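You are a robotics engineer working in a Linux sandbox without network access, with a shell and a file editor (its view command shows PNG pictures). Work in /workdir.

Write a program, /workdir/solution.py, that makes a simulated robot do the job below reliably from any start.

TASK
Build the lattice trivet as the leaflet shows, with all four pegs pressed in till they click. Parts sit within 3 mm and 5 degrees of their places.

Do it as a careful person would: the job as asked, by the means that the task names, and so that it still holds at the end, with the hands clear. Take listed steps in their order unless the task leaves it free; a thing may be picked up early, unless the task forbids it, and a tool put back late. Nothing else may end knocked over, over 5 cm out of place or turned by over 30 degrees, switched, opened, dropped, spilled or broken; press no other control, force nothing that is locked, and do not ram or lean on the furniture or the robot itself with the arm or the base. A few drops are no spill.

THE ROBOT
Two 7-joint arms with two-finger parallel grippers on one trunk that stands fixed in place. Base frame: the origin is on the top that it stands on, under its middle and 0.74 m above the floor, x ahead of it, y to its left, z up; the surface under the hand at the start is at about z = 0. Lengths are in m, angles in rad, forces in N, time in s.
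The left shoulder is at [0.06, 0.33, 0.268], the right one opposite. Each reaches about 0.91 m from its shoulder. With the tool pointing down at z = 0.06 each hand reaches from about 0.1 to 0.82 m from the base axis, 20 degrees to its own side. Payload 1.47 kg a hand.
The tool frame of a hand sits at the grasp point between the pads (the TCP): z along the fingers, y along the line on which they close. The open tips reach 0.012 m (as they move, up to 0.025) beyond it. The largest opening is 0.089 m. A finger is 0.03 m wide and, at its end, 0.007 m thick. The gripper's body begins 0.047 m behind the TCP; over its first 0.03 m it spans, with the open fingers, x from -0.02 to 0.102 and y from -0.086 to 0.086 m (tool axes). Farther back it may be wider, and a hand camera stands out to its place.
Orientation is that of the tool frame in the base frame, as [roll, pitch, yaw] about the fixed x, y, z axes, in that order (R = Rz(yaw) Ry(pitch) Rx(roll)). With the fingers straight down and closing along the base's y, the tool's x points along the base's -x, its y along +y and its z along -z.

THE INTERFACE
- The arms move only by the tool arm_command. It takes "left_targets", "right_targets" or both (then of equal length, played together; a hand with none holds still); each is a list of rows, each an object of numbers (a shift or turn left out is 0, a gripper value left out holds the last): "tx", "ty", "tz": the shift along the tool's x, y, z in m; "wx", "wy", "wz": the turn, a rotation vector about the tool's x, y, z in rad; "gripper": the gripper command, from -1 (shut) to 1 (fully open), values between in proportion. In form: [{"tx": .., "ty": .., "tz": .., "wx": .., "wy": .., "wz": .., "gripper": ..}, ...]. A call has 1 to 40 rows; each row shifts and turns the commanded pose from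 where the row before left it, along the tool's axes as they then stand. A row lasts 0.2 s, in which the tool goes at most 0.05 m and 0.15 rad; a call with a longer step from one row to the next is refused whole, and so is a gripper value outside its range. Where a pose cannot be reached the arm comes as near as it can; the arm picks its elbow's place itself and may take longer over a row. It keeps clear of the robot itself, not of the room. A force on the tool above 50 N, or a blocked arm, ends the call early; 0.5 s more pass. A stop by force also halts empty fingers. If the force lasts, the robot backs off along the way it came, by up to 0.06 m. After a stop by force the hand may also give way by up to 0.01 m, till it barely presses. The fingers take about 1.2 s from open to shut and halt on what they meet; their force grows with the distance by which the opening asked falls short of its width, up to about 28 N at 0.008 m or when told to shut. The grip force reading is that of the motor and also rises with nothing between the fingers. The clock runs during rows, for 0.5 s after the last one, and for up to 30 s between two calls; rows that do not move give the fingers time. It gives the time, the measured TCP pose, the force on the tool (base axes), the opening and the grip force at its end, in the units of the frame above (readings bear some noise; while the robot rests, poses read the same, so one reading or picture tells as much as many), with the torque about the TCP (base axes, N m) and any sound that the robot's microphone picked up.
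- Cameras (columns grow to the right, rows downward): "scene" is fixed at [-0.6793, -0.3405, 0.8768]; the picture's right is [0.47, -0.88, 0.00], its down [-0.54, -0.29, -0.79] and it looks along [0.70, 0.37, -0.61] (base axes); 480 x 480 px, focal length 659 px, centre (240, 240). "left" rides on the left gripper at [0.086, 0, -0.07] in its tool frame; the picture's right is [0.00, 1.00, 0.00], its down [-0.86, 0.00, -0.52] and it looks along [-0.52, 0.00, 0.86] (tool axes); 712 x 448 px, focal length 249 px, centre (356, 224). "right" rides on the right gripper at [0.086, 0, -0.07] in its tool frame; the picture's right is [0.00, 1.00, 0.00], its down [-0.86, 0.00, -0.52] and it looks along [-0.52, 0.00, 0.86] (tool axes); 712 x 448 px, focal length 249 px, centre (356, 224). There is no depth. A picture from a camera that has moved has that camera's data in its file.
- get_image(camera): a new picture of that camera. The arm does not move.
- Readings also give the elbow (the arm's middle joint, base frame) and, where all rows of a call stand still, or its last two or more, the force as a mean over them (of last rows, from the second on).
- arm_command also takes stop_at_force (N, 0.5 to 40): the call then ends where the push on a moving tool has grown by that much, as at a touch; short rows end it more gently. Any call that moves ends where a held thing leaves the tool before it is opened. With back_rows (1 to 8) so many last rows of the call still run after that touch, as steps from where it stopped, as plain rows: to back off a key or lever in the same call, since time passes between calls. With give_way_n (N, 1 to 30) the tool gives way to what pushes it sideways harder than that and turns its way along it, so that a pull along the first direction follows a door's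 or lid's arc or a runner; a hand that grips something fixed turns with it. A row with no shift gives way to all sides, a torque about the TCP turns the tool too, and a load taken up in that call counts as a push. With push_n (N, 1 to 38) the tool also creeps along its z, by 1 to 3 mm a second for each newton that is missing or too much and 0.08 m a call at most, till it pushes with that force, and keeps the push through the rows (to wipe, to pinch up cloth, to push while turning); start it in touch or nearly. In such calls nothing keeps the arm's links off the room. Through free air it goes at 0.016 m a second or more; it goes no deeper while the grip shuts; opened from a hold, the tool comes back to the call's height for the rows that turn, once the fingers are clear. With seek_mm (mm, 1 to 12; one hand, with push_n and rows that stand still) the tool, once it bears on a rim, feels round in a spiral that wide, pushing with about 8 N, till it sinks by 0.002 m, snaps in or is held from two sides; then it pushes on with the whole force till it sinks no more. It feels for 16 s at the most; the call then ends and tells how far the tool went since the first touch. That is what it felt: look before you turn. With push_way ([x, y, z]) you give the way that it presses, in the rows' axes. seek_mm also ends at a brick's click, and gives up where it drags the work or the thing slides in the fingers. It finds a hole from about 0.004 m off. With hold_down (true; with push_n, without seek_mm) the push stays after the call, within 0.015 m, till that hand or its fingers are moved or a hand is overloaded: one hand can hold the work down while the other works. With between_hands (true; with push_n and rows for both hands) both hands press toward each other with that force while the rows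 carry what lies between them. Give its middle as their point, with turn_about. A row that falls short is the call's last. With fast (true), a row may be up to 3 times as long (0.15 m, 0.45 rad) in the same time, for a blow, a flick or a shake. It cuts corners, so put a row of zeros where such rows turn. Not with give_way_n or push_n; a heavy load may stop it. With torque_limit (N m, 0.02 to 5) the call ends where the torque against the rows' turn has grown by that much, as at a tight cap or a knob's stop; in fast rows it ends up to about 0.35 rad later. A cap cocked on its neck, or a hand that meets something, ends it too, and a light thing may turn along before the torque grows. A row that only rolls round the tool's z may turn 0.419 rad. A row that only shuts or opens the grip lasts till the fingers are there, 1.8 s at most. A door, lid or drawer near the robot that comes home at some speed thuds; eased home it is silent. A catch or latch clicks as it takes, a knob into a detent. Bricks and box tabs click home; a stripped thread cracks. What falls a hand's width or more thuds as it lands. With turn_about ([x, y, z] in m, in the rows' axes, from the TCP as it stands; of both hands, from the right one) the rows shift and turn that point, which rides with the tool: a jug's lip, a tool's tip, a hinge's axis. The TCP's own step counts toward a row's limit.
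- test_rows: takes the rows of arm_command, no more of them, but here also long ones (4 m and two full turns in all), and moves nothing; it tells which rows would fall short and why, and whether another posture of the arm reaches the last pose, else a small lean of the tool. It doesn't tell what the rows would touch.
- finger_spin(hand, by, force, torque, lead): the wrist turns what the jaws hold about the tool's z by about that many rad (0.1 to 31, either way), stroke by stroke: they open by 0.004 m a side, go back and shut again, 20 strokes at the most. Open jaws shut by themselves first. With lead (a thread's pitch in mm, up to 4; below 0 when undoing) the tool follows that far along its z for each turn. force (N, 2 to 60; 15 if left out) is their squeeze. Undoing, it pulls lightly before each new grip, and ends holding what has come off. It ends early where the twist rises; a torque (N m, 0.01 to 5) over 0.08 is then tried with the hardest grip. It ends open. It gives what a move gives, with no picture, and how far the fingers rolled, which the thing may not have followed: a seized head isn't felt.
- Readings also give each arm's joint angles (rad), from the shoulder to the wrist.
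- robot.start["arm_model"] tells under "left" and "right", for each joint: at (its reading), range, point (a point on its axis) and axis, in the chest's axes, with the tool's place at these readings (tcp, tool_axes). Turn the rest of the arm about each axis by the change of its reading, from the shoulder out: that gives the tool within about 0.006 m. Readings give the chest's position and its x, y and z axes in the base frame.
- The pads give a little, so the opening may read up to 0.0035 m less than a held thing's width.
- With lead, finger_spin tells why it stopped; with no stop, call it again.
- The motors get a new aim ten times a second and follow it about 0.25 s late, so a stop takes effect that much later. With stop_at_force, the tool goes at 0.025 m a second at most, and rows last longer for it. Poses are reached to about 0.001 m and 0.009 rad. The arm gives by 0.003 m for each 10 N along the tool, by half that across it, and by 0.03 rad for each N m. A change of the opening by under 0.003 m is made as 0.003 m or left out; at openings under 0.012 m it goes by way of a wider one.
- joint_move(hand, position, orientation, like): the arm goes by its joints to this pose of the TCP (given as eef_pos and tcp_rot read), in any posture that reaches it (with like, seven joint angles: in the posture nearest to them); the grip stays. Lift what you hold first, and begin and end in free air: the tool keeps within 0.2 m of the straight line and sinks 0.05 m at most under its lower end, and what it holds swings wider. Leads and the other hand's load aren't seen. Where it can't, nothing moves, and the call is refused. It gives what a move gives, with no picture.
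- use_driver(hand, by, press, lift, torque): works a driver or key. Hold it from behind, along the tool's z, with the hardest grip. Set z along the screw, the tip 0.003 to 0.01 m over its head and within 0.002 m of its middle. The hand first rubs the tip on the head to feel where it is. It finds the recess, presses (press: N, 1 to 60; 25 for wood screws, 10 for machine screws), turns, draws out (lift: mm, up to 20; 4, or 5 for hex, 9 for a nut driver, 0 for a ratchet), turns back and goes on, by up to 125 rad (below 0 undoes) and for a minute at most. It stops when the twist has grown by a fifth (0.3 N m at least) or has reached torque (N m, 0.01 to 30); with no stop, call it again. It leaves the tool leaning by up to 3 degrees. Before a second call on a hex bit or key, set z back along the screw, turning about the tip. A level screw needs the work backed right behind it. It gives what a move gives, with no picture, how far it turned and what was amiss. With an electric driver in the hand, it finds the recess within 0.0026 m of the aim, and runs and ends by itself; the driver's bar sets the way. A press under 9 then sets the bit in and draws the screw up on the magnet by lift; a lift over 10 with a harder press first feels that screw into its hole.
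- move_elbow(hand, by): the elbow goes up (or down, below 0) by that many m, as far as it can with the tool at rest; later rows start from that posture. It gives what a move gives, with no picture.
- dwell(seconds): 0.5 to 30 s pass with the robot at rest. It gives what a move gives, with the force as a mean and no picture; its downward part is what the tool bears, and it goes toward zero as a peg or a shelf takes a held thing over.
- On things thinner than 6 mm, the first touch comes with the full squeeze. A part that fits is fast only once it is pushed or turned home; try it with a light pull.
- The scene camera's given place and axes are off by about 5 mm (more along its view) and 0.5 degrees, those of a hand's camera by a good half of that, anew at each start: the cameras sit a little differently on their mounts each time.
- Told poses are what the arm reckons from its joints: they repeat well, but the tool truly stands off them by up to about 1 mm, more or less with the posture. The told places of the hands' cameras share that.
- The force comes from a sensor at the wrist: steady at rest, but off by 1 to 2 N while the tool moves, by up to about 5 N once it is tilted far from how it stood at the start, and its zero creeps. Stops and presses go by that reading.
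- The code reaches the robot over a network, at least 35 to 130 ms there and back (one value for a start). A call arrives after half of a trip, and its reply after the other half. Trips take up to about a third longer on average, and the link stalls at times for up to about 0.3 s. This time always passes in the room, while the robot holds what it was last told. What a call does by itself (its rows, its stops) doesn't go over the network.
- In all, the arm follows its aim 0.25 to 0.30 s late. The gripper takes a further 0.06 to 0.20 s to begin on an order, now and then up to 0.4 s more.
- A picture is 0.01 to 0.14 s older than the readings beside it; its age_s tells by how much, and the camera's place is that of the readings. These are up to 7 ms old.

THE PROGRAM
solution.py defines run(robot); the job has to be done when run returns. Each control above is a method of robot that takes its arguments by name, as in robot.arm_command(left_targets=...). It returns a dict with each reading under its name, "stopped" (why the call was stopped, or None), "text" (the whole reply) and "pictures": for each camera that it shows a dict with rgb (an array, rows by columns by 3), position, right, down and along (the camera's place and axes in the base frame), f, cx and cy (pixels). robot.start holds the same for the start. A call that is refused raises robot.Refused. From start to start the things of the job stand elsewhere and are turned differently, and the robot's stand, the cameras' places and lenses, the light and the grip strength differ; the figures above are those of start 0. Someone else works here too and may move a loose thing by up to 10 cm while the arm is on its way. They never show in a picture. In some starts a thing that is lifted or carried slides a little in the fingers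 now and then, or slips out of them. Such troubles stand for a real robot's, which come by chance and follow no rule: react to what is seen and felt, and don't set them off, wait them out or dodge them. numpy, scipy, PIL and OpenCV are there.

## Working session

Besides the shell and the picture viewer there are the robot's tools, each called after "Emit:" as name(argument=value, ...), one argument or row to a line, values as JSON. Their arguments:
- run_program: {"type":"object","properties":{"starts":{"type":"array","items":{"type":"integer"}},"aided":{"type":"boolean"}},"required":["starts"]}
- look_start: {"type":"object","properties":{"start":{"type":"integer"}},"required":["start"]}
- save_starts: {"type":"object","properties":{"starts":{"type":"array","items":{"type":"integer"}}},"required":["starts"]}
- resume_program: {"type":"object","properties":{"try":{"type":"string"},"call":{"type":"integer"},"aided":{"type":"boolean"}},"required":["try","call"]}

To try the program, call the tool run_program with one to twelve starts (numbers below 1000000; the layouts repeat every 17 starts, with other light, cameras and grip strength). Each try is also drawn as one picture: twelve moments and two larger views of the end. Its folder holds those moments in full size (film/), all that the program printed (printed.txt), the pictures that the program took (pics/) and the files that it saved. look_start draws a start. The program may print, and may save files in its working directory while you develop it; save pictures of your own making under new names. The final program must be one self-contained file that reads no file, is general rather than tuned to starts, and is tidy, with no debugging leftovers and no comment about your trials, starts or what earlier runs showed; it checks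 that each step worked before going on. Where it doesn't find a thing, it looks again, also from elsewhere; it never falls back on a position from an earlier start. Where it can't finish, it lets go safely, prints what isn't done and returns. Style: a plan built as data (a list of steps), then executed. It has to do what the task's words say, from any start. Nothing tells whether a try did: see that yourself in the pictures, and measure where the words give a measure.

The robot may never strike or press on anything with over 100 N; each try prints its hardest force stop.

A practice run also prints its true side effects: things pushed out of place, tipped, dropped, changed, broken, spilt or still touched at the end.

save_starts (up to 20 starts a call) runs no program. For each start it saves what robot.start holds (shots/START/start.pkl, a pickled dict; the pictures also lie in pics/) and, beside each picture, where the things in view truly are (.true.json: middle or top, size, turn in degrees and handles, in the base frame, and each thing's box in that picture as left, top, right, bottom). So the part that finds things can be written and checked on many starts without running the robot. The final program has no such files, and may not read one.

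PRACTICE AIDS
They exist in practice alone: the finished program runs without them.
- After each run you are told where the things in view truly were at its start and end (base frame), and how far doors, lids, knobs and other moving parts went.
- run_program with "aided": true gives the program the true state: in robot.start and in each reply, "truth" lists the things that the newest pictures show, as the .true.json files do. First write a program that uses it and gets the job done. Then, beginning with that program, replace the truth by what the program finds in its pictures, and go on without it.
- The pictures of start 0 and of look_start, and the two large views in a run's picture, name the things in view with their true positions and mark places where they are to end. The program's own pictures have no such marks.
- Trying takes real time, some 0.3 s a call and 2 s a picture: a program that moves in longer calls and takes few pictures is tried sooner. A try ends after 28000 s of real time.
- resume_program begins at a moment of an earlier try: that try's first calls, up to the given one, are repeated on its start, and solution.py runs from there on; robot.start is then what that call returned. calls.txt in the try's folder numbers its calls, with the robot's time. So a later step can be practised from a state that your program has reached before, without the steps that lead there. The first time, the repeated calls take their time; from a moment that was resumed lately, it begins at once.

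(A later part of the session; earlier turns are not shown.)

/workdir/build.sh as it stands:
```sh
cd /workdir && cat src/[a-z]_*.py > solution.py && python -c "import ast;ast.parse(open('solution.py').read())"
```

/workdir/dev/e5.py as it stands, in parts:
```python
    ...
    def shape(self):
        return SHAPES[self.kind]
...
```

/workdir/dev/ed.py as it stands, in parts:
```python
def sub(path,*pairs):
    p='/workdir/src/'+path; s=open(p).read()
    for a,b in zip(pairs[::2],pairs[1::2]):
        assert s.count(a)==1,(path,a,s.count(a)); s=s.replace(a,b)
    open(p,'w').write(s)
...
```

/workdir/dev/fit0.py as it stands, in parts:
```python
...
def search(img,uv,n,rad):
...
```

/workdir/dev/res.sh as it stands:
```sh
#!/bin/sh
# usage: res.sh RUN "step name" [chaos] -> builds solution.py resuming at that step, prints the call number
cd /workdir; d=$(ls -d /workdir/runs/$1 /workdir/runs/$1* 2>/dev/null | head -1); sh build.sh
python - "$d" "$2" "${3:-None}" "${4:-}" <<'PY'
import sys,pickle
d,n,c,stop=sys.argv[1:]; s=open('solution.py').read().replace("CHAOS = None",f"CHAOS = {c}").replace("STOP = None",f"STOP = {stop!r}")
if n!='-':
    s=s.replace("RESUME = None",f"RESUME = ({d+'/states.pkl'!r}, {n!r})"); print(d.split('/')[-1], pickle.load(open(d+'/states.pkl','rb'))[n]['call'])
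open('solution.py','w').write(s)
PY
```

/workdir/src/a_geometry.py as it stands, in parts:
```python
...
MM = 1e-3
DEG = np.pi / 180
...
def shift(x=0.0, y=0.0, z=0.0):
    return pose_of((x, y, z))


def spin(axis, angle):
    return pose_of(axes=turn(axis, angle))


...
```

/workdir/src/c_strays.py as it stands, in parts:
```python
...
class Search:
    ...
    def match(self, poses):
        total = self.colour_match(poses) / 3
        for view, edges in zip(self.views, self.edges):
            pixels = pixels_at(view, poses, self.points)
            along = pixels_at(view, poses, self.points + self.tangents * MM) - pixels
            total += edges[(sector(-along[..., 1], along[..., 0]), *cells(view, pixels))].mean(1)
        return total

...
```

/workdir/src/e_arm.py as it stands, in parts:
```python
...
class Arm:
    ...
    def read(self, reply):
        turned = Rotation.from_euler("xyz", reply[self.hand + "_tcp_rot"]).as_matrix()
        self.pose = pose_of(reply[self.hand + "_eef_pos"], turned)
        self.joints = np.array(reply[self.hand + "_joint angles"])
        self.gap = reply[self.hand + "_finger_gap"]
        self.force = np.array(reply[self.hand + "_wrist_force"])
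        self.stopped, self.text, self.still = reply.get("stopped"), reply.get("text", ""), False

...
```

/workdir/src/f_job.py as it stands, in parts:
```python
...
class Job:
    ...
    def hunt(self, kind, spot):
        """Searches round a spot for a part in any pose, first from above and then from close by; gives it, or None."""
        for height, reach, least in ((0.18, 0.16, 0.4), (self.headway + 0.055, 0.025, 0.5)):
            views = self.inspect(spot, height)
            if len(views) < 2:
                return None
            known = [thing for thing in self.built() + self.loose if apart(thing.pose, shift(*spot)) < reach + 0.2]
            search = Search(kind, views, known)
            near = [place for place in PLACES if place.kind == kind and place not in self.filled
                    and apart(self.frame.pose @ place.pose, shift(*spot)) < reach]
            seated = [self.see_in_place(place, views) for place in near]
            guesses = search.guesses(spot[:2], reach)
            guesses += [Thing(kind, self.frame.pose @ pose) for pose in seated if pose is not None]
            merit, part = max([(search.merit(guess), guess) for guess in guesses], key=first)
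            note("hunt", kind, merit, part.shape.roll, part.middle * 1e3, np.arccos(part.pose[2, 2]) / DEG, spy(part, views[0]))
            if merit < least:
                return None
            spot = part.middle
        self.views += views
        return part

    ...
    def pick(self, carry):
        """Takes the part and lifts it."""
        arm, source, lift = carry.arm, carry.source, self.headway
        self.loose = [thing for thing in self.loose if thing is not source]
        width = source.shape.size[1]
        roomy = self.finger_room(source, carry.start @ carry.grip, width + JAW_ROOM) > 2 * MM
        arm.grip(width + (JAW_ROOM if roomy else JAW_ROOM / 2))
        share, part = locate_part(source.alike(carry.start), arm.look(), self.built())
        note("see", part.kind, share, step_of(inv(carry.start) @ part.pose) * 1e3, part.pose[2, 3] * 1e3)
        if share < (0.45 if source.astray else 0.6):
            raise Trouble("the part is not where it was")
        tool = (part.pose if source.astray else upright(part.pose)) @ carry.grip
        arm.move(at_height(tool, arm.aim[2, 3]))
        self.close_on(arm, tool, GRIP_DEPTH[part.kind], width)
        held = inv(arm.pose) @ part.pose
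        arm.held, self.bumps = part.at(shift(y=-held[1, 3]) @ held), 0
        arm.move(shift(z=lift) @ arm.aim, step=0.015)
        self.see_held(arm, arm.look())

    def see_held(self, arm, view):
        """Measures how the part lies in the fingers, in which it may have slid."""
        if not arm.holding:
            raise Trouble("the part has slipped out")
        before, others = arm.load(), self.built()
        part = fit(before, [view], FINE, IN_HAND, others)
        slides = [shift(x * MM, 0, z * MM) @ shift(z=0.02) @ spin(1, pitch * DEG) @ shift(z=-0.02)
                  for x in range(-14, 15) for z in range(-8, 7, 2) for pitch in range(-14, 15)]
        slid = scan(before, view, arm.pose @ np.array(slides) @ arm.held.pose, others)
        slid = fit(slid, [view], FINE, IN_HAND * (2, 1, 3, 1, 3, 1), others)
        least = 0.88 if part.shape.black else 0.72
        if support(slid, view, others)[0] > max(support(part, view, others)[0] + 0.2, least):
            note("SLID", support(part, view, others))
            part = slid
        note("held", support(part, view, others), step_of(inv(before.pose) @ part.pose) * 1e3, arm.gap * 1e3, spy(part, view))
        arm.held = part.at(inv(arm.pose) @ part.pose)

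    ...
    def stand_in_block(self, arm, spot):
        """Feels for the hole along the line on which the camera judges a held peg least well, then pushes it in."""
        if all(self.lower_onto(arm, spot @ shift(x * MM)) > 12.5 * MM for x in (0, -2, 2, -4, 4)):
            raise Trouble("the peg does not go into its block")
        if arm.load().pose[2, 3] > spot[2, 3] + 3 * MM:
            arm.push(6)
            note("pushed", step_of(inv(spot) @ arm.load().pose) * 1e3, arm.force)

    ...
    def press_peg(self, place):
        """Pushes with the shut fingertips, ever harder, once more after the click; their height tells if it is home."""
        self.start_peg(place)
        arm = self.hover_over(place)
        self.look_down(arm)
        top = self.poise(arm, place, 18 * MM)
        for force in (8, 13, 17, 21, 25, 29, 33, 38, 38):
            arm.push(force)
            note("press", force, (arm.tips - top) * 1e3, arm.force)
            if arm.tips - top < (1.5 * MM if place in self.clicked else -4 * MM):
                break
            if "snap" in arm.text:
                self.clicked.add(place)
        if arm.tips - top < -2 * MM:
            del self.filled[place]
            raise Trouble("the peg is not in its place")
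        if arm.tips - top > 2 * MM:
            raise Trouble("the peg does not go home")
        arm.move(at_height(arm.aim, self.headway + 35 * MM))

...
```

```bash
cd /workdir; grep -n "" runs/050_start112/log.txt | grep -v "jump\|plan\|stray" | sed -n '/CHAOS peg/,$p' | cut -c1-150 | grep -n "hunt\|TROUBLE\|see\|CHAOS\|STEP" | tail -50; cat src/c_strays.py
```

```text
180:1055:[261|1347] hunt peg 0.1752 0 [126.89 344.53   9.24] 121.8 T[-97. 189. 114.] tilt 76
187:1091:[276|1396] hunt peg 0.7798 0 [309.44 187.99  33.65] 79.22 T[2. 0. 0.] tilt 76
188:1105:[279|1405] hunt peg 0.4461 0 [309.56 187.73  33.01] 77.5 T[1. 0. 0.] tilt 76
193:1125:[281|1414] hunt peg 0.2027 0 [264.38 630.21  11.27] 126.7 T[-209. -307.  245.] tilt 76
201:1148:[284|1425] hunt peg 0.2211 0 [310.76 174.17  18.52] 138.2 T[ -8. -14. -11.] tilt 76
203:1163:[287|1434] hunt peg 0.5405 0 [309.5  187.53  33.16] 75.11 T[ 1. -0.  0.] tilt 76
204:1177:[290|1443] hunt peg 0.4393 0 [309.49 187.85  32.87] 76.25 T[1. 0. 0.] tilt 76
211:1199:[293|1454] hunt peg 0.1276 0 [648.04 127.53   3.91] 111.9 T[  46. -141. -177.] tilt 1
212:1213:[296|1463] hunt peg 0.4605 0 [427.95 -76.93  12.77] 45.91 T[46. 80. 75.] tilt 6
215:1238:[300|1483] hunt peg 0.3763 0 [423.02 -71.97  10.72] 47.39 T[-52.  97. -25.] tilt 6
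216:1253:[303|1493] hunt peg -1.214 0 [-17.85  41.94  34.21] 30.73 T[173.  38.  94.] tilt 0
219:1279:[307|1514] hunt peg 0.3786 0 [648.17 124.61   9.79] 36.74 T[-138. -166.  -82.] tilt 1
226:1301:[310|1525] hunt peg -0.09364 0 [ 109.54 -269.89   19.23] 55.08 T[158. 151. 249.] tilt 6
233:1309:[310|1526] STEP clear up7
234:1310:[310|1526] STEP start peg 4
235:1312:[310|1526] TROUBLE no hand can carry the part 
236:1313:[310|1526] STEP recover7
255:1357:[322|1567] hunt peg 0.2503 0 [131.31 351.65  14.04] 140.1 T[ 164.   78. -161.] tilt 76
262:1393:[337|1616] hunt peg 0.8084 0 [309.37 187.77  33.53] 79.5 T[2. 0. 0.] tilt 76
263:1407:[340|1625] hunt peg 0.4083 0 [309.61 187.83  32.91] 75.9 T[1. 0. 0.] tilt 76
268:1427:[342|1634] hunt peg 0.2538 0 [274.69 624.74  13.75] 25.02 T[ 283. -298.  152.] tilt 76
276:1450:[345|1645] hunt peg 0.3145 0 [310.64 174.47  18.69] 137.7 T[ -9. -14. -10.] tilt 76
278:1465:[348|1654] hunt peg 0.5175 0 [309.3  187.56  32.96] 76.63 T[ 1. -0.  0.] tilt 76
279:1479:[351|1663] hunt peg 0.4305 0 [309.5  187.76  32.89] 77.11 T[1. 0. 0.] tilt 76
286:1501:[354|1674] hunt peg 0.3383 0 [640.7  130.85  16.33] 8.177 T[-199.  -99.  -18.] tilt 1
287:1515:[357|1683] hunt peg 0.4388 0 [427.55 -77.08  10.94] 42.93 T[47. 82. 72.] tilt 6
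290:1540:[361|1703] hunt peg 0.357 0 [423.71 -71.76  12.29] 47.51 T[-49.  98. -25.] tilt 6
291:1555:[364|1713] hunt peg -1.13 0 [-18.41  41.21  29.45] 28.19 T[176. -36.  91.] tilt 0
294:1581:[368|1734] hunt peg 0.3904 0 [647.01 124.49  10.91] 32.33 T[-130. -179.  -63.] tilt 1
301:1603:[371|1745] hunt peg 0.3296 0 [ 107.17 -268.2    16.54] 130.7 T[ 133.  246. -178.] tilt 6
308:1611:[371|1746] STEP clear up8
309:1612:[371|1746] STEP start peg 4
310:1614:[371|1746] TROUBLE no hand can carry the part 
311:1615:[371|1746] STEP recover8
330:1659:[383|1787] hunt peg 0.09563 0 [120.42 338.43  19.24] 120.1 T[ 33. 225. -83.] tilt 76
337:1695:[398|1836] hunt peg 0.7865 0 [309.34 187.73  33.14] 79.61 T[1. 0. 0.] tilt 76
338:1709:[401|1845] hunt peg 0.4508 0 [309.41 187.69  33.14] 77.48 T[1. 0. 0.] tilt 76
343:1729:[403|1854] hunt peg 0.2465 0 [274.89 623.42  15.66] 25.16 T[ 273. -308.  146.] tilt 76
351:1752:[406|1865] hunt peg 0.2156 0 [311.27 173.56  17.67] 29.43 T[ 2. 11. 17.] tilt 76
353:1767:[409|1874] hunt peg 0.5805 0 [309.87 187.47  32.7 ] 74.59 T[1. 0. 1.] tilt 76
354:1781:[412|1883] hunt peg 0.4305 0 [309.57 187.65  32.87] 77.93 T[1. 0. 0.] tilt 76
361:1803:[415|1894] hunt peg 0.4545 0 [642.58 120.49   9.79] 100.1 T[-10. 221. -43.] tilt 1
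366:1826:[417|1906] hunt peg 0.2239 0 [643.29 121.68   7.71] 36.27 T[-174. -101. -103.] tilt 1
367:1840:[420|1915] hunt peg 0.3278 0 [ 371.97 -102.77    6.75] 67.08 T[-12.  91.  36.] tilt 6
368:1854:[423|1924] hunt peg -0.9779 0 [-21.58  37.41  32.54] 25.52 T[182. -50.  81.] tilt 0
371:1880:[427|1945] hunt peg 0.3733 0 [647.65 124.35  10.73] 35.37 T[-132. -174.  -74.] tilt 1
378:1902:[430|1956] hunt peg -0.3524 0 [  86.66 -294.64    8.39] 50.7 T[ 160. -233.  233.] tilt 6
385:1910:[430|1957] STEP clear up9
386:1911:[430|1957] STEP start peg 4
387:1913:[430|1957] TROUBLE no hand can carry the part 


# ---------------------------------------------------------------- finding a part that has fallen

SECTORS = 12
# Two points (mm) between which each part is solid.
CORES = {"dark": ((-80, 0, 7), (80, 0, 7)), "pale": ((-74, 0, 13), (74, 0, 13)),
         "keeper": ((-80, 0, 5), (80, 0, 5)), "peg": ((0, 0, 22), (0, 0, 28))}


def sector(x, y):
    return np.rint(np.arctan2(y, x) * SECTORS / np.pi).astype(int) % SECTORS


def fresh_edges(view, known):
    """For each direction of an edge's normal: how near each pixel lies to an edge that no known thing explains."""
    smooth = cv2.GaussianBlur(view.image, (0, 0), 0.8)
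    dx, dy = (cv2.Sobel(smooth, cv2.CV_32F, *order) for order in ((1, 0), (0, 1)))
    channel = (dx ** 2 + dy ** 2).argmax(2)[..., None]
    dx, dy = (np.take_along_axis(slope, channel, 2)[..., 0] for slope in (dx, dy))
    edges, facing = cv2.Canny(dx.astype(np.int16), dy.astype(np.int16), 12, 24, L2gradient=True) > 0, sector(dx, dy)
    explained = np.zeros((SECTORS, *edges.shape), np.uint8)
    for thing in known:
        _, pixels, normals = view.edges(thing, [other for other in known if other is not thing])
        for along, k in itertools.product((-2, 0, 2), (-1, 0, 1)):
            u, v = np.rint(pixels + along * normals[:, ::-1] * (-1, 1)).astype(int).T
            explained[(sector(*normals.T) + k) % SECTORS, v, u] = 1
    for k in range(SECTORS):
        edges &= (facing != k) | (cv2.dilate(explained[k], np.ones((3, 3))) == 0)
    distances = [cv2.distanceTransform((~edges | ((facing - k + 1) % SECTORS > 2)).astype(np.uint8), cv2.DIST_L2, 3)
                 for k in range(SECTORS)]
    return view.clear / (1 + (np.array(distances) / 2) ** 2)


def pixels_at(view, poses, points):
    """Where some points of a thing appear for each of many poses."""
    placed = points @ poses[:, :3, :3].transpose(0, 2, 1) + poses[:, None, :3, 3]
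    return view.project(placed.reshape(-1, 3)).reshape(len(poses), -1, 2)


def cells(view, pixels):
    """The rows and columns of pixels."""
    return tuple(np.rint(pixels).clip(0, view.size - 1).astype(int).transpose(2, 0, 1)[::-1])


def scatter(shape, spot, reach, count, rng):
    """Random poses in which a part may have come to rest round a spot, flat on the table or on other things."""
    propped = rng.random(count) < 0.85
    if shape.black:
        axes = turn(1, (77 + propped * rng.uniform(-77, 50, count)) * DEG)
    else:
        axes = turn(1, propped * rng.uniform(-13, 13, count) * DEG * rng.integers(2, size=count))
        axes = axes @ turn(0, rng.integers(4, size=count) * np.pi / 2)
    poses = np.tile(np.eye(4), (count, 1, 1))
    poses[:, :3, :3] = turn(2, rng.uniform(0, 2 * np.pi, count)) @ axes
    poses[:, :2, 3] = spot + rng.uniform(-reach, reach, (count, 2))
    lowest = (axes[:, 2] @ np.vstack(shape.hulls())[::3].T).min(1)
    poses[:, 2, 3] = propped * rng.uniform(-8 * MM, 28 * MM, count).clip(min=0) - lowest
    return poses


def jostle(shape, poses, size, rng):
    """The poses with random small changes; for a bar, now and then shifted by a notch or turned over."""
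    count, middle = len(poses), shift(z=shape.size[2] * (0.8 if shape.black else 0.5))
    spread = (1, 1, 1, 150, 150, 0) if shape.black else (3, 1, 1, 80, 12, 12)
    steps = rng.normal(size=(count, 6)) * (rng.random((count, 6)) < 0.5) * size * spread
    if not shape.black:
        steps[:, 0] += rng.choice((-32 * MM, 0, 32 * MM), count, p=(0.05, 0.9, 0.05))
    moves = np.tile(np.eye(4), (count, 1, 1))
    moves[:, :3, 3], moves[:, :3, :3] = steps[:, :3], Rotation.from_rotvec(steps[:, 3:]).as_matrix()
    if not shape.black:
        moves[:, :3, :3] @= turn(0, np.pi * (rng.random(count) < 0.1))
    return poses @ middle @ moves @ inv(middle)


class Search:
    """Pictures from several sides, prepared for finding a part of one kind in any pose among the known things."""

    def __init__(self, kind, views, known):
        self.kind, self.shape, self.views, self.known = kind, SHAPES[kind], views, known
        self.core = np.linspace(*CORES[kind], 6) * MM
        chosen = np.linspace(0, len(self.shape.points) - 1, 70).astype(int)
        self.points, self.tangents = self.shape.points[chosen], self.shape.tangents[chosen]
        self.seen = [[fit(thing, [view], FINE, AFLOAT / 5, [other for other in known if other is not thing])
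                      for thing in known] for view in views]
        self.edges = [fresh_edges(view, seen) for view, seen in zip(views, self.seen)]
        self.colours = []
        for view in views:
            dark = np.clip(2.5 - 3 * view.shade / np.median(view.shade[view.clear]), 0, 1)
            self.colours.append(np.where(view.clear, dark * (1 - view.wood) if self.shape.black else view.wood, 0.6))

    def colour_match(self, poses):
        return sum(colour[cells(view, pixels_at(view, poses, self.core))].mean(1)
                   for view, colour in zip(self.views, self.colours))

    def match(self, poses):
        total = self.colour_match(poses) / 3
        for view, edges in zip(self.views, self.edges):
            pixels = pixels_at(view, poses, self.points)
            along = pixels_at(view, poses, self.points + self.tangents * MM) - pixels
            total += edges[(sector(-along[..., 1], along[..., 0]), *cells(view, pixels))].mean(1)
        return total

    def guesses(self, spot, reach):
        """The likeliest different poses round a spot, from many random ones that are then improved by trial."""
        rng, poses = np.random.default_rng(0), []
        for _ in range(int(4 + reach / (5 * MM))):
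            batch = scatter(self.shape, spot, reach, 50000, rng)
            batch = batch[np.argsort(-self.colour_match(batch))[:2000]]
            poses.append(batch[np.argsort(-self.match(batch))[:12]])
        poses = np.concatenate(poses)
        scores = self.match(poses)
        for size in np.geomspace(2.5 * MM, 0.4 * MM, 150):
            trials = jostle(self.shape, poses, size, rng)
            gains = self.match(trials) - scores
            poses[gains > 0], scores = trials[gains > 0], scores + gains.clip(min=0)
        parts = []
        for pose in poses[np.argsort(-scores)]:
            part = Thing(self.kind, pose).righted()
            outline = apply(pose, self.points)
            if len(parts) < 10 and all(other.distance(outline).max() > 4 * MM for other in parts):
                parts.append(part)
        return [fit(part, self.views, FINE, TUMBLED, self.known).righted() for part in parts]

    def merit(self, part):
        """How well the pictures bear a part out, less if it would float, sink into something or lie on the robot."""
        shares = sorted(presence(fit(part, [view], FINE[1:], TUMBLED / 5, seen), view, seen)
                        for view, seen in zip(self.views, self.seen))
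        points = apply(part.pose, np.vstack([part.shape.points, *part.shape.hulls()]))
        gap = min([points[:, 2].min()] + [thing.distance(points).min() for thing in self.known])
        note("   stray", np.round(shares, 2), gap * 1e3, part.shape.roll, part.middle * 1e3, np.arccos(part.pose[2, 2]) / DEG, yaw_of(part.pose) / DEG)
        on_robot = box_distance(FIXED, part.middle[None])[0] < 5 * MM
        return 0.7 * np.mean(shares[-2:]) + 0.3 * np.mean(shares) - 40 * max(0, abs(gap) - 2 * MM) - on_robot
```

```bash
cd /workdir; cat > dev/x17.py <<'EOF'
import glob,re,numpy as np
rows=[]
for f in sorted(glob.glob('/workdir/runs/0[3-5]*/log.txt')):
    prev=None
    for l in open(f):
        m=re.match(r'\[(\d+)\|(\d+)\] hunt (\w+) (\S+) (\d) \[([^\]]*)\] (\S+) ?(.*)',l)
        if not m: continue
        v=int(m[1]); mer=float(m[4]); p=np.array(m[6].split(),float)
        if prev and prev[1]>=0.4 and v-prev[0]<=6 and prev[3]==m[3]:
            if mer<0.56: print(f.split('/')[-2],m[3],round(prev[1],2),round(mer,2),'moved',round(np.linalg.norm(p-prev[2]),1),m[8][:30])
            prev=None
        else: prev=(v,mer,p,m[3])
EOF
python dev/x17.py | head -70; grep -h "see peg" runs/0[3-5]*/log.txt | awk '$4<0.55' | cut -c1-120 | head -20
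```

```text
034_start26 peg 0.48 0.36 moved 7.2 T[ 109. -411.  195.] tilt 0
034_start26 peg 0.47 0.23 moved 4.9 T[6. 4. 4.] tilt 180
034_start26 peg 0.5 0.46 moved 29.0 T[178. 129. 253.] tilt 17
034_start26 peg 0.47 0.38 moved 7.1 T[5. 4. 1.] tilt 17
034_start26 peg 0.48 0.33 moved 7.0 T[5. 4. 1.] tilt 17
034_start26 peg 0.45 0.38 moved 7.6 T[6. 4. 1.] tilt 17
034_start26 peg 0.49 0.35 moved 6.4 T[6. 4. 1.] tilt 17
034_start26 peg 0.46 0.3 moved 6.8 T[-1. -4.  3.] tilt 180
035_start46 peg 0.74 0.55 moved 5.4 T[ 2.  1. -0.] tilt 0
035_start46 peg 0.71 0.52 moved 6.4 T[-1.  1. -2.] tilt 0
050_start110 peg 0.53 0.33 moved 9.0 T[-1.  3. -0.] tilt 180
050_start110 peg 0.42 0.2 moved 35.6 T[-124.   65.   30.] tilt 0
050_start110 peg 0.48 0.26 moved 16.4 T[-25. -15.   1.] tilt 1
050_start110 peg 0.54 0.29 moved 8.6 T[-1.  0.  5.] tilt 180
050_start110 peg 0.46 0.17 moved 21.3 T[-26. -15.   0.] tilt 1
050_start110 peg 0.41 0.19 moved 12.2 T[-3. -0. 13.] tilt 180
050_start110 peg 0.53 0.41 moved 2.3 T[-3.  0.  4.] tilt 180
050_start110 peg 0.46 0.03 moved 21.7 T[-25.   9.  -1.] tilt 1
050_start110 peg 0.51 0.27 moved 18.6 T[-23. -15.   8.] tilt 1
050_start112 peg 0.66 0.41 moved 1.3 T[1. 0. 0.] tilt 76
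050_start112 peg 0.77 0.41 moved 0.7 T[1. 0. 0.] tilt 76
050_start112 peg 0.4 0.56 moved 23.3 T[1. 0. 0.] tilt 76
050_start112 peg 0.55 0.36 moved 0.4 T[ 1.  0. -0.] tilt 76
050_start112 peg 0.78 0.44 moved 0.3 T[1. 0. 0.] tilt 76
050_start112 peg 0.58 0.38 moved 0.5 T[1. 0. 0.] tilt 76
050_start112 peg 0.78 0.45 moved 0.7 T[1. 0. 0.] tilt 76
050_start112 peg 0.54 0.44 moved 0.4 T[1. 0. 0.] tilt 76
050_start112 peg 0.46 0.38 moved 7.3 T[-52.  97. -25.] tilt 6
050_start112 peg 0.81 0.41 moved 0.7 T[1. 0. 0.] tilt 76
050_start112 peg 0.52 0.43 moved 0.3 T[1. 0. 0.] tilt 76
050_start112 peg 0.44 0.36 moved 6.7 T[-49.  98. -25.] tilt 6
050_start112 peg 0.79 0.45 moved 0.1 T[1. 0. 0.] tilt 76
050_start112 peg 0.58 0.43 moved 0.4 T[1. 0. 0.] tilt 76
050_start112 peg 0.45 0.22 moved 2.5 T[-174. -101. -103.] tilt 1
[155|977] see peg 0.4444 [-0.21 -0.58  0.09 -4.84 -8.87 -0.01] 2.825
[1|840] see peg 0.2476 [ 2.47  1.09 10.88 22.73  1.84 -0.  ] 4.149
[1|840] see peg 0.2736 [ 2.48  1.02 10.89 22.16  1.46  0.  ] 4.143
[133|1049] see peg 0.3 [-0.1   0.23 -0.   -8.42 -3.8  -0.  ] 7.512
[110|1032] see peg 0.2316 [-1.77 -5.78 -8.07 -4.32  3.17  0.  ] 2.506
[145|1192] see peg 0.4688 [-0.53 -0.12 -1.85 -4.25  0.35 -0.  ] 2.28
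[86|626] see peg 0.4737 [ 1.31  0.02  0.07  3.27 -2.08  0.  ] 26.32
[119|824] see peg 0.3011 [ 0.   -0.81 -1.15  6.24 -2.84  0.  ] 9.351
[135|886] see peg 0.51 [-0.17 -0.85 -0.06 -7.23 -0.58 -0.  ] 8.552
[110|745] see peg 0.4694 [ 0.03 -0.36  0.5  -6.66  4.52 -0.  ] 3.391
[189|1094] see peg 0.4495 [-0.36 -0.17 -1.07 -0.41  0.67 -0.  ] 29.2
```

```bash
cd /workdir; sed -n '/def locate(/,/^def find_wood/p' src/c_finding.py | head -90; grep -n "def locate_p" -A16 src/c_finding.py | head -70
```

```text
def locate(guess, view, others=()):
    """Fits a roughly known wooden thing in a view; gives the fit's support and the thing."""
    best = (0.0, guess)
    slides = (0,) if guess.kind == "frame" else (0, -16 * MM, 16 * MM)
    for slide, radii in [(0, FINE)] + [(slide, COARSE[1:] + FINE) for slide in slides]:
        thing = fit(guess.at(guess.pose @ shift(slide)), [view], radii, ON_TABLE, others)
        share, count = support(thing, view, others)
        best = max(best, (share * (count > 60), thing), key=first)
    return best


def locate_near(guess, view, reach, others, slack=UPRIGHT):
    """Fits a thing that is known but for a small level shift; gives the fit's support and the thing."""
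    thing = fit(scan(guess, view, nearby(guess.pose, reach), others), [view], FINE, slack, others)
    share, count = support(thing, view, others)
    return share * (count > 20), thing


def locate_peg(pose, view, reach):
    """Fits a peg that stands in the block."""
    return locate_near(Thing("peg", pose), view, reach, [Thing("block", at_height(pose, 0))])


def locate_hole(pose, view, reach, others):
    """Finds a hole as a dark disc with lighter wood all round it; gives that contrast and the hole."""
    poses, ring = nearby(pose, reach, 0.5 * MM), turn(2, np.arange(16) * np.pi / 8)[:, :, 0]
    levels = []
    for radius in (2.5 * MM, 5.5 * MM):
        points = (poses[:, None, :3, 3] + radius * ring).reshape(-1, 3)
        pixels = view.project(points)
        seen = view.in_sight(pixels) & ~view.hidden(points, others)
        levels.append(np.ma.array(np.log(4 - sample(view.shade, pixels.reshape(len(poses), -1, 2))), mask=~seen))
    inner, outer = levels
    contrast = ((outer.min(1) - inner.mean(1)) * (inner.count(1) + outer.count(1) >= 24)).filled(0)
    return contrast.max(), fit(Thing("hole", poses[contrast.argmax()]), [view], FINE[1:], UPRIGHT / 3, others)


def locate_part(guess, view, others):
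    """Fits a loose part from close by; gives the fit's support and the part."""
    if guess.astray:
        return locate_near(guess, view, 10 * MM, others, TUMBLED / 4)
    if guess.kind == "peg":
        return locate_peg(guess.pose, view, 12 * MM)
    for aside in (0, -14 * MM, 14 * MM):
        share, part = locate(guess.at(guess.pose @ shift(y=aside)), view, others)
        if share > 0.6:
            break
    return share, fit(part.at(at_height(part.pose, 0)), [view], FINE, LEVEL, others)


def overlaps(one, other):
    """Whether two things would share a good part of their room."""
    points = apply(inv(other.pose) @ one.pose, grid_in(one.shape.bounds, 10 * MM))
    return (box_distance(other.shape.bounds[None], points) < 3 * MM).mean() > 0.12


def find_wood(views, wanted, known=(), area=TABLE_AREA):
82:def locate_peg(pose, view, reach):
83-    """Fits a peg that stands in the block."""
84-    return locate_near(Thing("peg", pose), view, reach, [Thing("block", at_height(pose, 0))])
85-
86-
87-def locate_hole(pose, view, reach, others):
88-    """Finds a hole as a dark disc with lighter wood all round it; gives that contrast and the hole."""
89-    poses, ring = nearby(pose, reach, 0.5 * MM), turn(2, np.arange(16) * np.pi / 8)[:, :, 0]
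90-    levels = []
91-    for radius in (2.5 * MM, 5.5 * MM):
92-        points = (poses[:, None, :3, 3] + radius * ring).reshape(-1, 3)
93-        pixels = view.project(points)
94-        seen = view.in_sight(pixels) & ~view.hidden(points, others)
95-        levels.append(np.ma.array(np.log(4 - sample(view.shade, pixels.reshape(len(poses), -1, 2))), mask=~seen))
96-    inner, outer = levels
97-    contrast = ((outer.min(1) - inner.mean(1)) * (inner.count(1) + outer.count(1) >= 24)).filled(0)
98-    return contrast.max(), fit(Thing("hole", poses[contrast.argmax()]), [view], FINE[1:], UPRIGHT / 3, others)
--
101:def locate_part(guess, view, others):
102-    """Fits a loose part from close by; gives the fit's support and the part."""
103-    if guess.astray:
104-        return locate_near(guess, view, 10 * MM, others, TUMBLED / 4)
105-    if guess.kind == "peg":
106-        return locate_peg(guess.pose, view, 12 * MM)
107-    for aside in (0, -14 * MM, 14 * MM):
108-        share, part = locate(guess.at(guess.pose @ shift(y=aside)), view, others)
109-        if share > 0.6:
110-            break
111-    return share, fit(part.at(at_height(part.pose, 0)), [view], FINE, LEVEL, others)
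112-
113-
114-def overlaps(one, other):
115-    """Whether two things would share a good part of their room."""
116-    points = apply(inv(other.pose) @ one.pose, grid_in(one.shape.bounds, 10 * MM))
117-    return (box_distance(other.shape.bounds[None], points) < 3 * MM).mean() > 0.12
```

```bash
cd /workdir; cp -r src old/src10; cat dev/ed.py; cd dev; python - <<'EOF'
from ed import *
F='/workdir/src/f_job.py'
s=open(F).read()
def rep(a,b):
    global s
    assert s.count(a)==1,(s.count(a),a)
    s=s.replace(a,b)
rep('''            if merit < least:
                return None
            spot = part.middle
''','''            confirmed = np.linalg.norm(part.middle - found) < 1.5 * MM
            if merit < least - 0.2 * confirmed:
                return None
            spot = found = part.middle
''')
rep('''        for height, reach, least in ((0.18, 0.16, 0.4), (self.headway + 0.055, 0.025, 0.5)):
''','''        found = np.inf
        for height, reach, least in ((0.18, 0.16, 0.4), (self.headway + 0.055, 0.025, 0.5)):
''')
rep('''        if share < (0.45 if source.astray else 0.6):
''','''        if share < (0.6 if not source.astray else 0.35 if source.shape.black else 0.45):
''')
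rep('''        slides = [shift(x * MM, 0, z * MM) @ shift(z=0.02) @ spin(1, pitch * DEG) @ shift(z=-0.02)
                  for x in range(-14, 15) for z''','''        reach, least = (0, 0.88) if part.shape.black else (14, 0.72)
        slides = [shift(x * MM, 0, z * MM) @ shift(z=0.02) @ spin(1, pitch * DEG) @ shift(z=-0.02)
                  for x in range(-reach, reach + 1) for z''')
rep('''        least = 0.88 if part.shape.black else 0.72
''','')
rep('for x in (0, -2, 2, -4, 4)):','for x in (0, -2, 2, -4, 4, -6, 6, -8, 8)):')
open(F,'w').write(s)
EOF
cd ..; grep -n "CHAOS peg\|STEP recover\|TROUBLE" runs/050_start112/log.txt | cut -c1-120; grep -n "BLOCK_HOLES\|\"block\"" src/a_geometry.py
```

```text
def sub(path,*pairs):
    p='/workdir/src/'+path; s=open(p).read()
    for a,b in zip(pairs[::2],pairs[1::2]):
        assert s.count(a)==1,(path,a,s.count(a)); s=s.replace(a,b)
    open(p,'w').write(s)
def span(path,a,b,new):
    p='/workdir/src/'+path; s=open(p).read(); i=s.index(a); j=s.index(b,i+1) if b else len(s)
    open(p,'w').write(s[:i]+new+s[j:])
163:[46|358] TROUBLE chaos 
164:[46|358] STEP recover0
218:[62|419] TROUBLE the fingers did not close on the part 
219:[62|419] STEP recover1
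340:[94|626] TROUBLE chaos 
341:[94|626] STEP recover2
466:[124|812] CHAOS peg 1.063 13.45 [326.4  -18.4   64.56]
467:[124|814] TROUBLE chaos 
468:[124|814] STEP recover3
573:[149|958] CHAOS peg 0.7297 -18.93 [322.42 181.98  77.11]
574:[149|960] TROUBLE chaos 
575:[149|960] STEP recover4
716:[189|1094] TROUBLE the part is not where it was 
717:[189|1094] STEP recover5
1010:[249|1306] TROUBLE no hand can carry the part 
1011:[249|1306] STEP recover6
1312:[310|1526] TROUBLE no hand can carry the part 
1313:[310|1526] STEP recover7
1614:[371|1746] TROUBLE no hand can carry the part 
1615:[371|1746] STEP recover8
1913:[430|1957] TROUBLE no hand can carry the part 
233:BLOCK_HOLES = (-75, -25, 25, 75)
242:    "block": Shape([box(-100, 100, -16, 16, 0, 18)], [(x, 0, 18, 4) for x in BLOCK_HOLES]),
```

```bash
cd /workdir; sh dev/res.sh 050_start112 recover4; grep -n "^STOP\|^CHAOS\|^RESUME" solution.py
```

```text
050_start112 960
2272:RESUME = ('/workdir/runs/050_start112/states.pkl', 'recover4')
2286:STOP = ''
2307:CHAOS = None
```

Emit:
resume_program(
  try="050_start112",
  call=960,
  aided=true,
)

```text
start 112: the program ran to its end; ended at 1835 s after 354 calls; force stops 0; side effects: none; picture: runs/051_start112/film.png
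truly, at the start (base frame, m): trivet frame middle [0.3, 0.1, 0.013], turned -123.0 degrees; dark slat middle [0.403, 0.2, 0.01], turned -44.0 degrees; pale slat middle [0.215, -0.017, 0.01], turned -38.0 degrees; dark slat middle [0.454, 0.211, 0.01], turned -45.0 degrees; pale slat middle [0.147, -0.019, 0.01], turned -47.0 degrees; dark slat middle [0.504, 0.227, 0.01], turned -41.0 degrees; pale slat middle [0.136, -0.077, 0.01], turned -49.0 degrees; dark slat middle [0.555, 0.246, 0.01], turned -37.0 degrees; pale slat middle [0.135, -0.136, 0.01], turned -41.0 degrees; keeper bar middle [0.595, 0.287, 0.005], turned -56.0 degrees; keeper bar middle [0.085, -0.185, 0.005], turned -36.0 degrees; black peg middle [0.475, 0.066, 0.019], turned -136.0 degrees; black peg middle [0.438, 0.032, 0.019], turned -136.0 degrees; black peg middle [0.402, -0.003, 0.019], turned -136.0 degrees; black peg middle [0.366, -0.037, 0.019], turned -136.0 degrees; lattice trivet leaflet middle [0.545, -0.08, 0.133], turned -138.0 degrees
truly, at the end (base frame, m): trivet frame middle [0.295, 0.091, 0.013], turned -119.0 degrees; dark slat middle [0.337, 0.068, 0.016], turned -119.0 degrees; pale slat middle [0.272, 0.049, 0.016], turned -29.0 degrees; dark slat middle [0.309, 0.083, 0.016], turned -119.0 degrees; pale slat middle [0.288, 0.077, 0.016], turned -29.0 degrees; dark slat middle [0.281, 0.099, 0.016], turned -119.0 degrees; pale slat middle [0.303, 0.105, 0.016], turned 151.0 degrees; dark slat middle [0.253, 0.114, 0.016], turned -119.0 degrees; pale slat middle [0.318, 0.133, 0.016], turned -29.0 degrees; keeper bar middle [0.371, 0.049, 0.021], turned -119.0 degrees; keeper bar middle [0.219, 0.132, 0.021], turned 61.0 degrees; black peg middle [0.261, 0.207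, 0.021], turned 153.0 degrees; black peg middle [0.329, -0.026, 0.021], turned -149.0 degrees; black peg middle [0.178, 0.057, 0.021], turned 108.0 degrees; black peg middle [0.412, 0.125, 0.021], turned -30.0 degrees; lattice trivet leaflet middle [0.545, -0.08, 0.133], turned -138.0 degrees
press in peg 4: the peg is not in its place
The trivet is built; 4 of its 4 pegs were heard to click.
real 736 views 64 MB 452 cpu 153
```

```bash
cd /workdir; ls runs | tail -3; grep -v "jump\|plan\|stray" runs/051_start112/log.txt | cut -c1-150 | head -130
```

```text
050_start115
050_start116
051_start112
[0|962] STEP recover0
[6|985] refind 0.7693 [-0.55  0.94  0.62  1.34  2.07 -0.4 ]
[9|994] refind 0.8002 [-0.03 -0.44 -0.24 -0.88 -0.23 -1.06]
[9|994] in place lay dark slat 1 0.7437 [-0.06 -0.09  0.03 -0.24 -0.01 -1.54]
[9|994] in place lay dark slat 2 0.7231 [-0.13  0.22  0.03 -0.04  0.02 -0.11]
[9|994] in place lay dark slat 3 0.5037 [-0.4  -0.03  0.02  0.31 -0.07  2.53]
[9|994] in place lay dark slat 4 0.6659 [-0.16  0.19  0.02  0.08  0.02 -0.02]
[9|994] in place lay pale slat 1 0.8042 [-0.29 -0.05 -0.03 -0.2   0.01  2.03]
[9|994] in place lay pale slat 2 0.8922 [ 0.4  -0.07  0.   -0.23  0.05  0.56]
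[9|994] in place lay pale slat 3 0.8046 [ 0.46  0.01 -0.02  0.09  0.04  0.96]
[9|994] in place lay pale slat 4 0.8028 [-0.52  0.15  0.01 -0.05  0.01  0.79]
[9|994] in place lay keeper 1 0.6832 [-0.06 -0.46 -0.05 -0.04 -0.03 -0.64]
[9|994] in place lay keeper 2 0.7382 [ 0.18 -0.08 -0.02 -0.01 -0.05 -4.13]
[9|994] in place press in peg 1 0.7781 [ 1.97 -2.05 17.51  0.04  0.    0.  ]
[9|994] in place press in peg 2 0.7736 [ 0.22  2.38 14.49 -0.03 -0.02  0.  ]
[9|994] in place press in peg 3 0.9 [-0.13 -2.54 11.99  0.03 -0.03  0.  ]
[12|1003] in place press in peg 4 -0.16 [-3.1  -2.1   0.01 -0.   -0.03 -0.  ]
[12|1003] hunt peg 0.6008 0 [310.89 187.08  32.78] 82.3 T[1. 0. 2.] tilt 76
[15|1012] hunt peg 0.3638 0 [309.58 189.02  31.73] 85.24 T[-0.  1. -0.] tilt 76
[15|1012] found True {'peg': 1} []
[18|1022] found True {'peg': 1} []
[21|1032] found True {'peg': 1} []
[24|1042] found True {'peg': 1} []
[27|1052] found True {'peg': 1} []
[30|1061] in place press in peg 4 -0.2885 [ 1.88 -1.4   6.5  -0.03 -0.   -0.  ]
[30|1061] hunt peg 0.7423 0 [309.49 187.51  33.66] 81.4 T[ 2. -0.  0.] tilt 76
[33|1070] hunt peg 0.423 0 [309.55 187.7   32.44] 77.2 T[1. 0. 1.] tilt 76
[33|1070] STEP clear up0
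[34|1076] see peg 0.4273 [-0.24 -0.2  -0.54  2.63 -1.12 -0.  ] 29.23
[34|1081] grip 15.2 [ 0.28 -0.13  0.36 -1.08  3.1  -2.88]
[35|1084] held (0.46, 65) [-0.17  0.1  -0.08  0.16 -0.03  0.  ] 15.2 T[ 1. -0.  1.] tilt 76
[36|1093] held (0.7, 64) [-0.42  0.06  0.85  0.63  0.89 -0.  ] 15.2 T[ 1.  0. -0.] tilt 1
[36|1093] block 0.9451 [-0.67 -0.12  0.21 -0.46 -0.49  0.35]
[36|1096] put away [ 0.44 -0.01 11.99  3.36  2.02 -4.24] [0.3 0.9 0. ]
[36|1097] pushed [ 0.52  0.12 10.8   1.93 -2.98 -5.63] [0.2 0.4 5.8]
[36|1102] STEP start peg 4
[37|1112] see peg 0.9796 [-0.82  1.11  0.    0.    0.   -0.  ] 4.268
[37|1117] grip 15.2 [-0.13 -0.33 -0.16 -0.59 -0.    0.55]
[38|1120] held (1.0, 52) [ 0.05  0.22  0.14  1.33  0.53 -0.  ] 15.2 T[ 0. -0.  0.] tilt 1
[39|1126] held (1.0, 52) [-0.11  0.    0.11  1.15  0.31 -0.  ] 15.2 T[ 0. -0. -1.] tilt 1
[39|1126] frame 0.775 [-0.19  0.81 -0.01  0.77 -1.08 -4.61]
[40|1129] held (1.0, 53) [-0.08 -0.    0.09  1.05  0.22 -0.  ] 15.2 T[ 0.  0. -0.] tilt 0
[40|1129] frame 0.7918 [ 0.29 -0.09 -0.25 -1.5  -3.17  1.96]
[40|1130] hole 1.71 [ 0.12 -0.31 26.    0.    0.    0.  ] (1.0, 64) 0.6231
[40|1133] entered [-0.2 -0.1  1.2] [ 0.22  0.12 14.25 -1.61 -2.51 -2.51]
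[40|1134] pushed 8 False [0.2 1.4 5.6] [-0.   -0.08 12.46 -3.6   6.49 -1.48] 
[40|1135] pushed 11 False [0.1 3.2 6. ] [ 0.07 -0.15 10.65 -1.61 -0.52 -0.5 ] 
[40|1136] pushed 14 False [-0.8 -0.9 12.5] [-0.09 -0.06  5.85 -0.62 -7.52 -0.52] 
[40|1140] STEP press in peg 1
[41|1149] frame 0.763 [ 0.14 -0.49 -0.01 -0.08  3.15  2.25]
[41|1153] press 8 8.398 [-0.7  0.8  5. ]
[41|1154] press 13 5.998 [-3.2 -0.2 11.4]
[41|1155] press 17 4.798 [-1.4  0.  14.6]
[41|1156]    ! arm_command  {'heard': 'snap'}
[41|1156] press 21 -0.3021 [-2.2 -0.9 19. ]
[41|1157] press 25 -0.4023 [ 0.7  1.6 22.4]
[41|1160] STEP press in peg 2
[42|1170] frame 0.8569 [-1.07  0.65 -0.16 -1.21 -0.32 10.21]
[42|1174] press 8 6.342 [-2.  -1.7  9.5]
[42|1175] press 13 5.342 [-1.7 -1.4 12.9]
[42|1176] press 17 4.542 [-1.  -1.1 16.3]
[42|1177]    ! arm_command  {'heard': 'snap'}
[42|1177] press 21 -0.05754 [-2.6 -2.4 21.5]
[42|1178] press 25 -0.05631 [-0.9 -0.6 24.5]
[42|1181] STEP press in peg 3
[43|1190] frame 0.7019 [ 0.14 -0.25  0.23  3.96 -1.48 -1.54]
[43|1194] press 8 5.666 [-0.9 -2.4 11. ]
[43|1195] press 13 5.166 [-1.5 -2.3 14. ]
[43|1196] press 17 4.866 [-0.5 -0.9 16.1]
[43|1197] press 21 4.266 [-0.4 -0.8 21.3]
[43|1198] press 25 1.666 [ 0.5  2.8 16.1]
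[43|1199]    ! arm_command  {'heard': 'snap'}
[43|1199] press 29 -0.7341 [-1.   0.4 27.8]
[43|1200] press 33 -0.7342 [-0.4  1.2 32. ]
[43|1203] STEP press in peg 4
[44|1211] frame 0.721 [-2.96  1.71  0.82  3.56 -4.22 24.41]
[44|1215] press 8 4.174 [-0.6 -0.9  4.9]
[44|1216] press 13 3.874 [-1.2 -1.5 12.7]
[44|1217] press 17 3.474 [-1.1 -0.8 16.3]
[44|1218] press 21 2.974 [-0.1  0.7 19.1]
[44|1219] press 25 2.274 [-0.7  0.  23.1]
[44|1220]    ! arm_command  {'heard': 'snap'}
[44|1220] press 29 -2.626 [-2.3 -2.2 29.6]
[44|1221] press 33 -2.626 [-0.7  0.1 32. ]
[44|1221] TROUBLE the peg is not in its place 
[44|1221] STEP recover1
[50|1244] refind 0.765 [-6.8  -4.08  0.1  -0.91  2.42 35.68]
[53|1253] refind 0.8174 [-0.05 -0.82 -0.55 -5.11  7.23  0.12]
[53|1253] in place lay dark slat 1 0.7513 [-0.06  0.25  0.03 -0.19 -0.03 -1.12]
[53|1253] in place lay dark slat 2 0.7356 [ 0.14 -0.03  0.02  0.02  0.01 -1.25]
[53|1253] in place lay dark slat 3 0.6275 [ 0.06 -0.13  0.02 -0.14  0.02  1.05]
[53|1253] in place lay dark slat 4 0.6507 [-0.16  0.06  0.    0.11 -0.02  2.44]
[53|1253] in place lay pale slat 1 0.777 [-0.1  -0.05 -0.03 -0.18  0.01  1.79]
[53|1253] in place lay pale slat 2 0.875 [ 0.33  0.02 -0.   -0.01  0.04  1.12]
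[53|1253] in place lay pale slat 3 0.7497 [ 0.18 -0.14 -0.02 -0.05  0.04 -0.03]
[53|1253] in place lay pale slat 4 0.7659 [-0.34  0.09  0.01 -0.06  0.01  3.62]
[53|1253] in place lay keeper 1 0.6108 [-0.31 -0.16 -0.04 -0.   -0.01 -1.29]
[53|1253] in place lay keeper 2 0.6968 [-0.27  0.72 -0.04 -0.02  0.04 -1.61]
[53|1253] in place press in peg 1 0.8231 [-0.16  2.09  4.99 -0.01 -0.    0.  ]
[53|1253] in place press in peg 2 0.4815 [ 0.07  2.26  9.5  -0.02  0.    0.  ]
[53|1253] in place press in peg 3 0.9416 [ 0.08 -0.02 -0.    0.    0.01 -0.  ]
[56|1262] in place press in peg 4 0.8154 [ 1.32 -0.13  2.99 -0.    0.02 -0.  ]
[56|1262] hunt peg 0.6433 0 [262.56 208.42  24.74] 0.2574 T[-2.  1. -4.] tilt 0
[59|1271] in place press in peg 4 0.8074 [ 1.22 -0.21  2.    0.01  0.01  0.  ]
[59|1271] hunt peg 0.5946 0 [262.58 208.29  23.75] 0.2574 T[-2.  1. -3.] tilt 0
[59|1271] found True {} []
[59|1271] STEP clear up1
[59|1271] STEP press in peg 4
[60|1275] frame 0.819 [-0.59  0.74 -0.59  0.16 -1.06 -2.68]
[60|1279] press 8 1.829 [-0.8 -0.4  0.3]
[60|1280] press 13 0.1293 [ 1.8 -2.7  7.1]
[60|1283] STEP check the trivet
[63|1292] refind 0.8108 [ 0.51 -0.68  0.36 -1.29  2.96  2.75]
[63|1292] in place lay dark slat 1 0.7271 [ 0.11  0.33  0.02 -0.22 -0.04 -1.38]
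[63|1292] in place lay dark slat 2 0.7157 [ 0.22 -0.    0.03 -0.01 -0.03 -1.33]
[63|1292] in place lay dark slat 3 0.6917 [ 0.1  -0.22  0.02  0.03 -0.02  1.36]
[63|1292] in place lay dark slat 4 0.6912 [ 0.04 -0.11  0.02  0.07 -0.04  3.34]
[63|1292] in place lay pale slat 1 0.7911 [-0.09 -0.05 -0.03 -0.17  0.01  2.05]
[63|1292] in place lay pale slat 2 0.8818 [ 0.3  -0.01 -0.01 -0.18  0.04  1.13]
[63|1292] in place lay pale slat 3 0.8706 [-0.14 -0.18 -0.02 -0.14  0.03 -0.36]
[63|1292] in place lay pale slat 4 0.8205 [-0.1   0.04 -0.02 -0.14  0.08  3.34]
[63|1292] in place lay keeper 1 0.619 [-0.32 -0.16 -0.04 -0.   -0.   -1.38]
[63|1292] in place lay keeper 2 0.7225 [-0.31  0.73 -0.04 -0.01  0.05 -0.9 ]
[63|1292] in place press in peg 1 0.8077 [-0.18  1.32  3.   -0.02 -0.   -0.  ]
[63|1292] in place press in peg 2 0.38 [-2.22 -0.02  3.99  0.   -0.01  0.  ]
[63|1292] in place press in peg 3 0.9608 [ 0.83 -2.05  2.5   0.   -0.    0.  ]
[63|1292] in place press in peg 4 0.9388 [-2.31 -1.    2.99 -0.   -0.01  0.  ]
[63|1292] STEP press in peg 2
[64|1300] frame 0.8083 [ 0.42  0.33 -0.12  0.22 -4.94 -0.82]
[64|1304] press 8 2.044 [-0.8 -0.5  0.2]
```

```bash
cd /workdir; diff old/src10/f_job.py src/f_job.py
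```

```text
341a342
>         found = np.inf
355c356,357
<             if merit < least:
---
>             confirmed = np.linalg.norm(part.middle - found) < 1.5 * MM
>             if merit < least - 0.2 * confirmed:
357c359
<             spot = part.middle
---
>             spot = found = part.middle
592c594
<         if share < (0.45 if source.astray else 0.6):
---
>         if share < (0.6 if not source.astray else 0.35 if source.shape.black else 0.45):
607a610
>         reach, least = (0, 0.88) if part.shape.black else (14, 0.72)
609c612
<                   for x in range(-14, 15) for z in range(-8, 7, 2) for pitch in range(-14, 15)]
---
>                   for x in range(-reach, reach + 1) for z in range(-8, 7, 2) for pitch in range(-14, 15)]
612d614
<         least = 0.88 if part.shape.black else 0.72
658c660
<         if all(self.lower_onto(arm, spot @ shift(x * MM)) > 12.5 * MM for x in (0, -2, 2, -4, 4)):
---
>         if all(self.lower_onto(arm, spot @ shift(x * MM)) > 12.5 * MM for x in (0, -2, 2, -4, 4, -6, 6, -8, 8)):
```

```bash
cd /workdir; sed -n 228,246p src/a_geometry.py; cat > dev/x18.py <<'EOF'
import glob,re,numpy as np
v=[]
for f in sorted(glob.glob('/workdir/runs/04[4-9]*/log.txt')+glob.glob('/workdir/runs/05*/log.txt')):
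    L=open(f).read().split('\n')
    for a,b in zip(L,L[1:]):
        if "'heard': 'snap'" in a and (m:=re.search(r'press (\d+) (\S+)',b)): v.append(float(m[2]))
v=np.array(v); print(len(v),np.percentile(v,[0,1,5,50,95,99,100]).round(2))
EOF
python dev/x18.py
```

```text
HOLE = 86
LEAN = 63 * DEG
FLOOR, LOW_WALL, TOP = 6 * MM, 16 * MM, 26 * MM
PEG_HEAD, PEG_IN_BLOCK = 24.5 * MM, 4 * MM
PEG_LYING = shift(z=2.6 * MM) @ spin(1, 77 * DEG)
BLOCK_HOLES = (-75, -25, 25, 75)
FRAME_HOLES = [(x, y, 16, 4) for x in (-HOLE, HOLE) for y in (-HOLE, HOLE)]
SHAPES = {
    "frame": Shape(list(frame_boxes()), FRAME_HOLES, 3 * MM),
    "dark": Shape([box(-86.6, 86.6, -4.5, 4.5, 0, 10)] + [box(a, b, -4.5, 4.5, 0, 20) for a, b in teeth(86.6)]),
    "pale": Shape([box(-76.6, 76.6, -4.5, 4.5, 10, 20)] + [box(a, b, -4.5, 4.5, 0, 10) for a, b in teeth(86.6)]),
    "keeper": Shape([box(-95, 95, -8.6, 8.6, 0, 10)], [(x, 0, 10, 4) for x in (-HOLE, HOLE)]),
    "peg": Turned([(3.15, 2, 20), (7.6, 20, 28.5)], 30),
    "hole": Turned([(4, 0, 0)], 0),
    "block": Shape([box(-100, 100, -16, 16, 0, 18)], [(x, 0, 18, 4) for x in BLOCK_HOLES]),
    "leaflet": Shape([box(-230, 230, 0, 300, -40, 0)], spacing=20 * MM),
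}
ROLLED = {kind: [SHAPES[kind].rolled(roll) for roll in range(count)]
          for kind, count in (("dark", 4), ("pale", 4), ("keeper", 2))}
100 [-2.63 -1.4  -0.92 -0.16  0.88  1.62  2.08]
```

```bash
cd /workdir/dev; python - <<'EOF'
from ed import *
sub('f_job.py','''        if arm.tips - top < -2 * MM:
            del self.filled[place]''','''        if arm.tips - top < -4 * MM:
            del self.filled[place]''')
EOF
cd ..; python final.py | tail -5; cp solution.py old/final_v3.py; sh dev/res.sh 051_start112 - "{'peg':0.45}"; grep -n "^STOP\|^CHAOS\|^RESUME" solution.py
```

```text
2193 lines
2272:RESUME = None
2286:STOP = ''
2307:CHAOS = {'peg':0.45}
```

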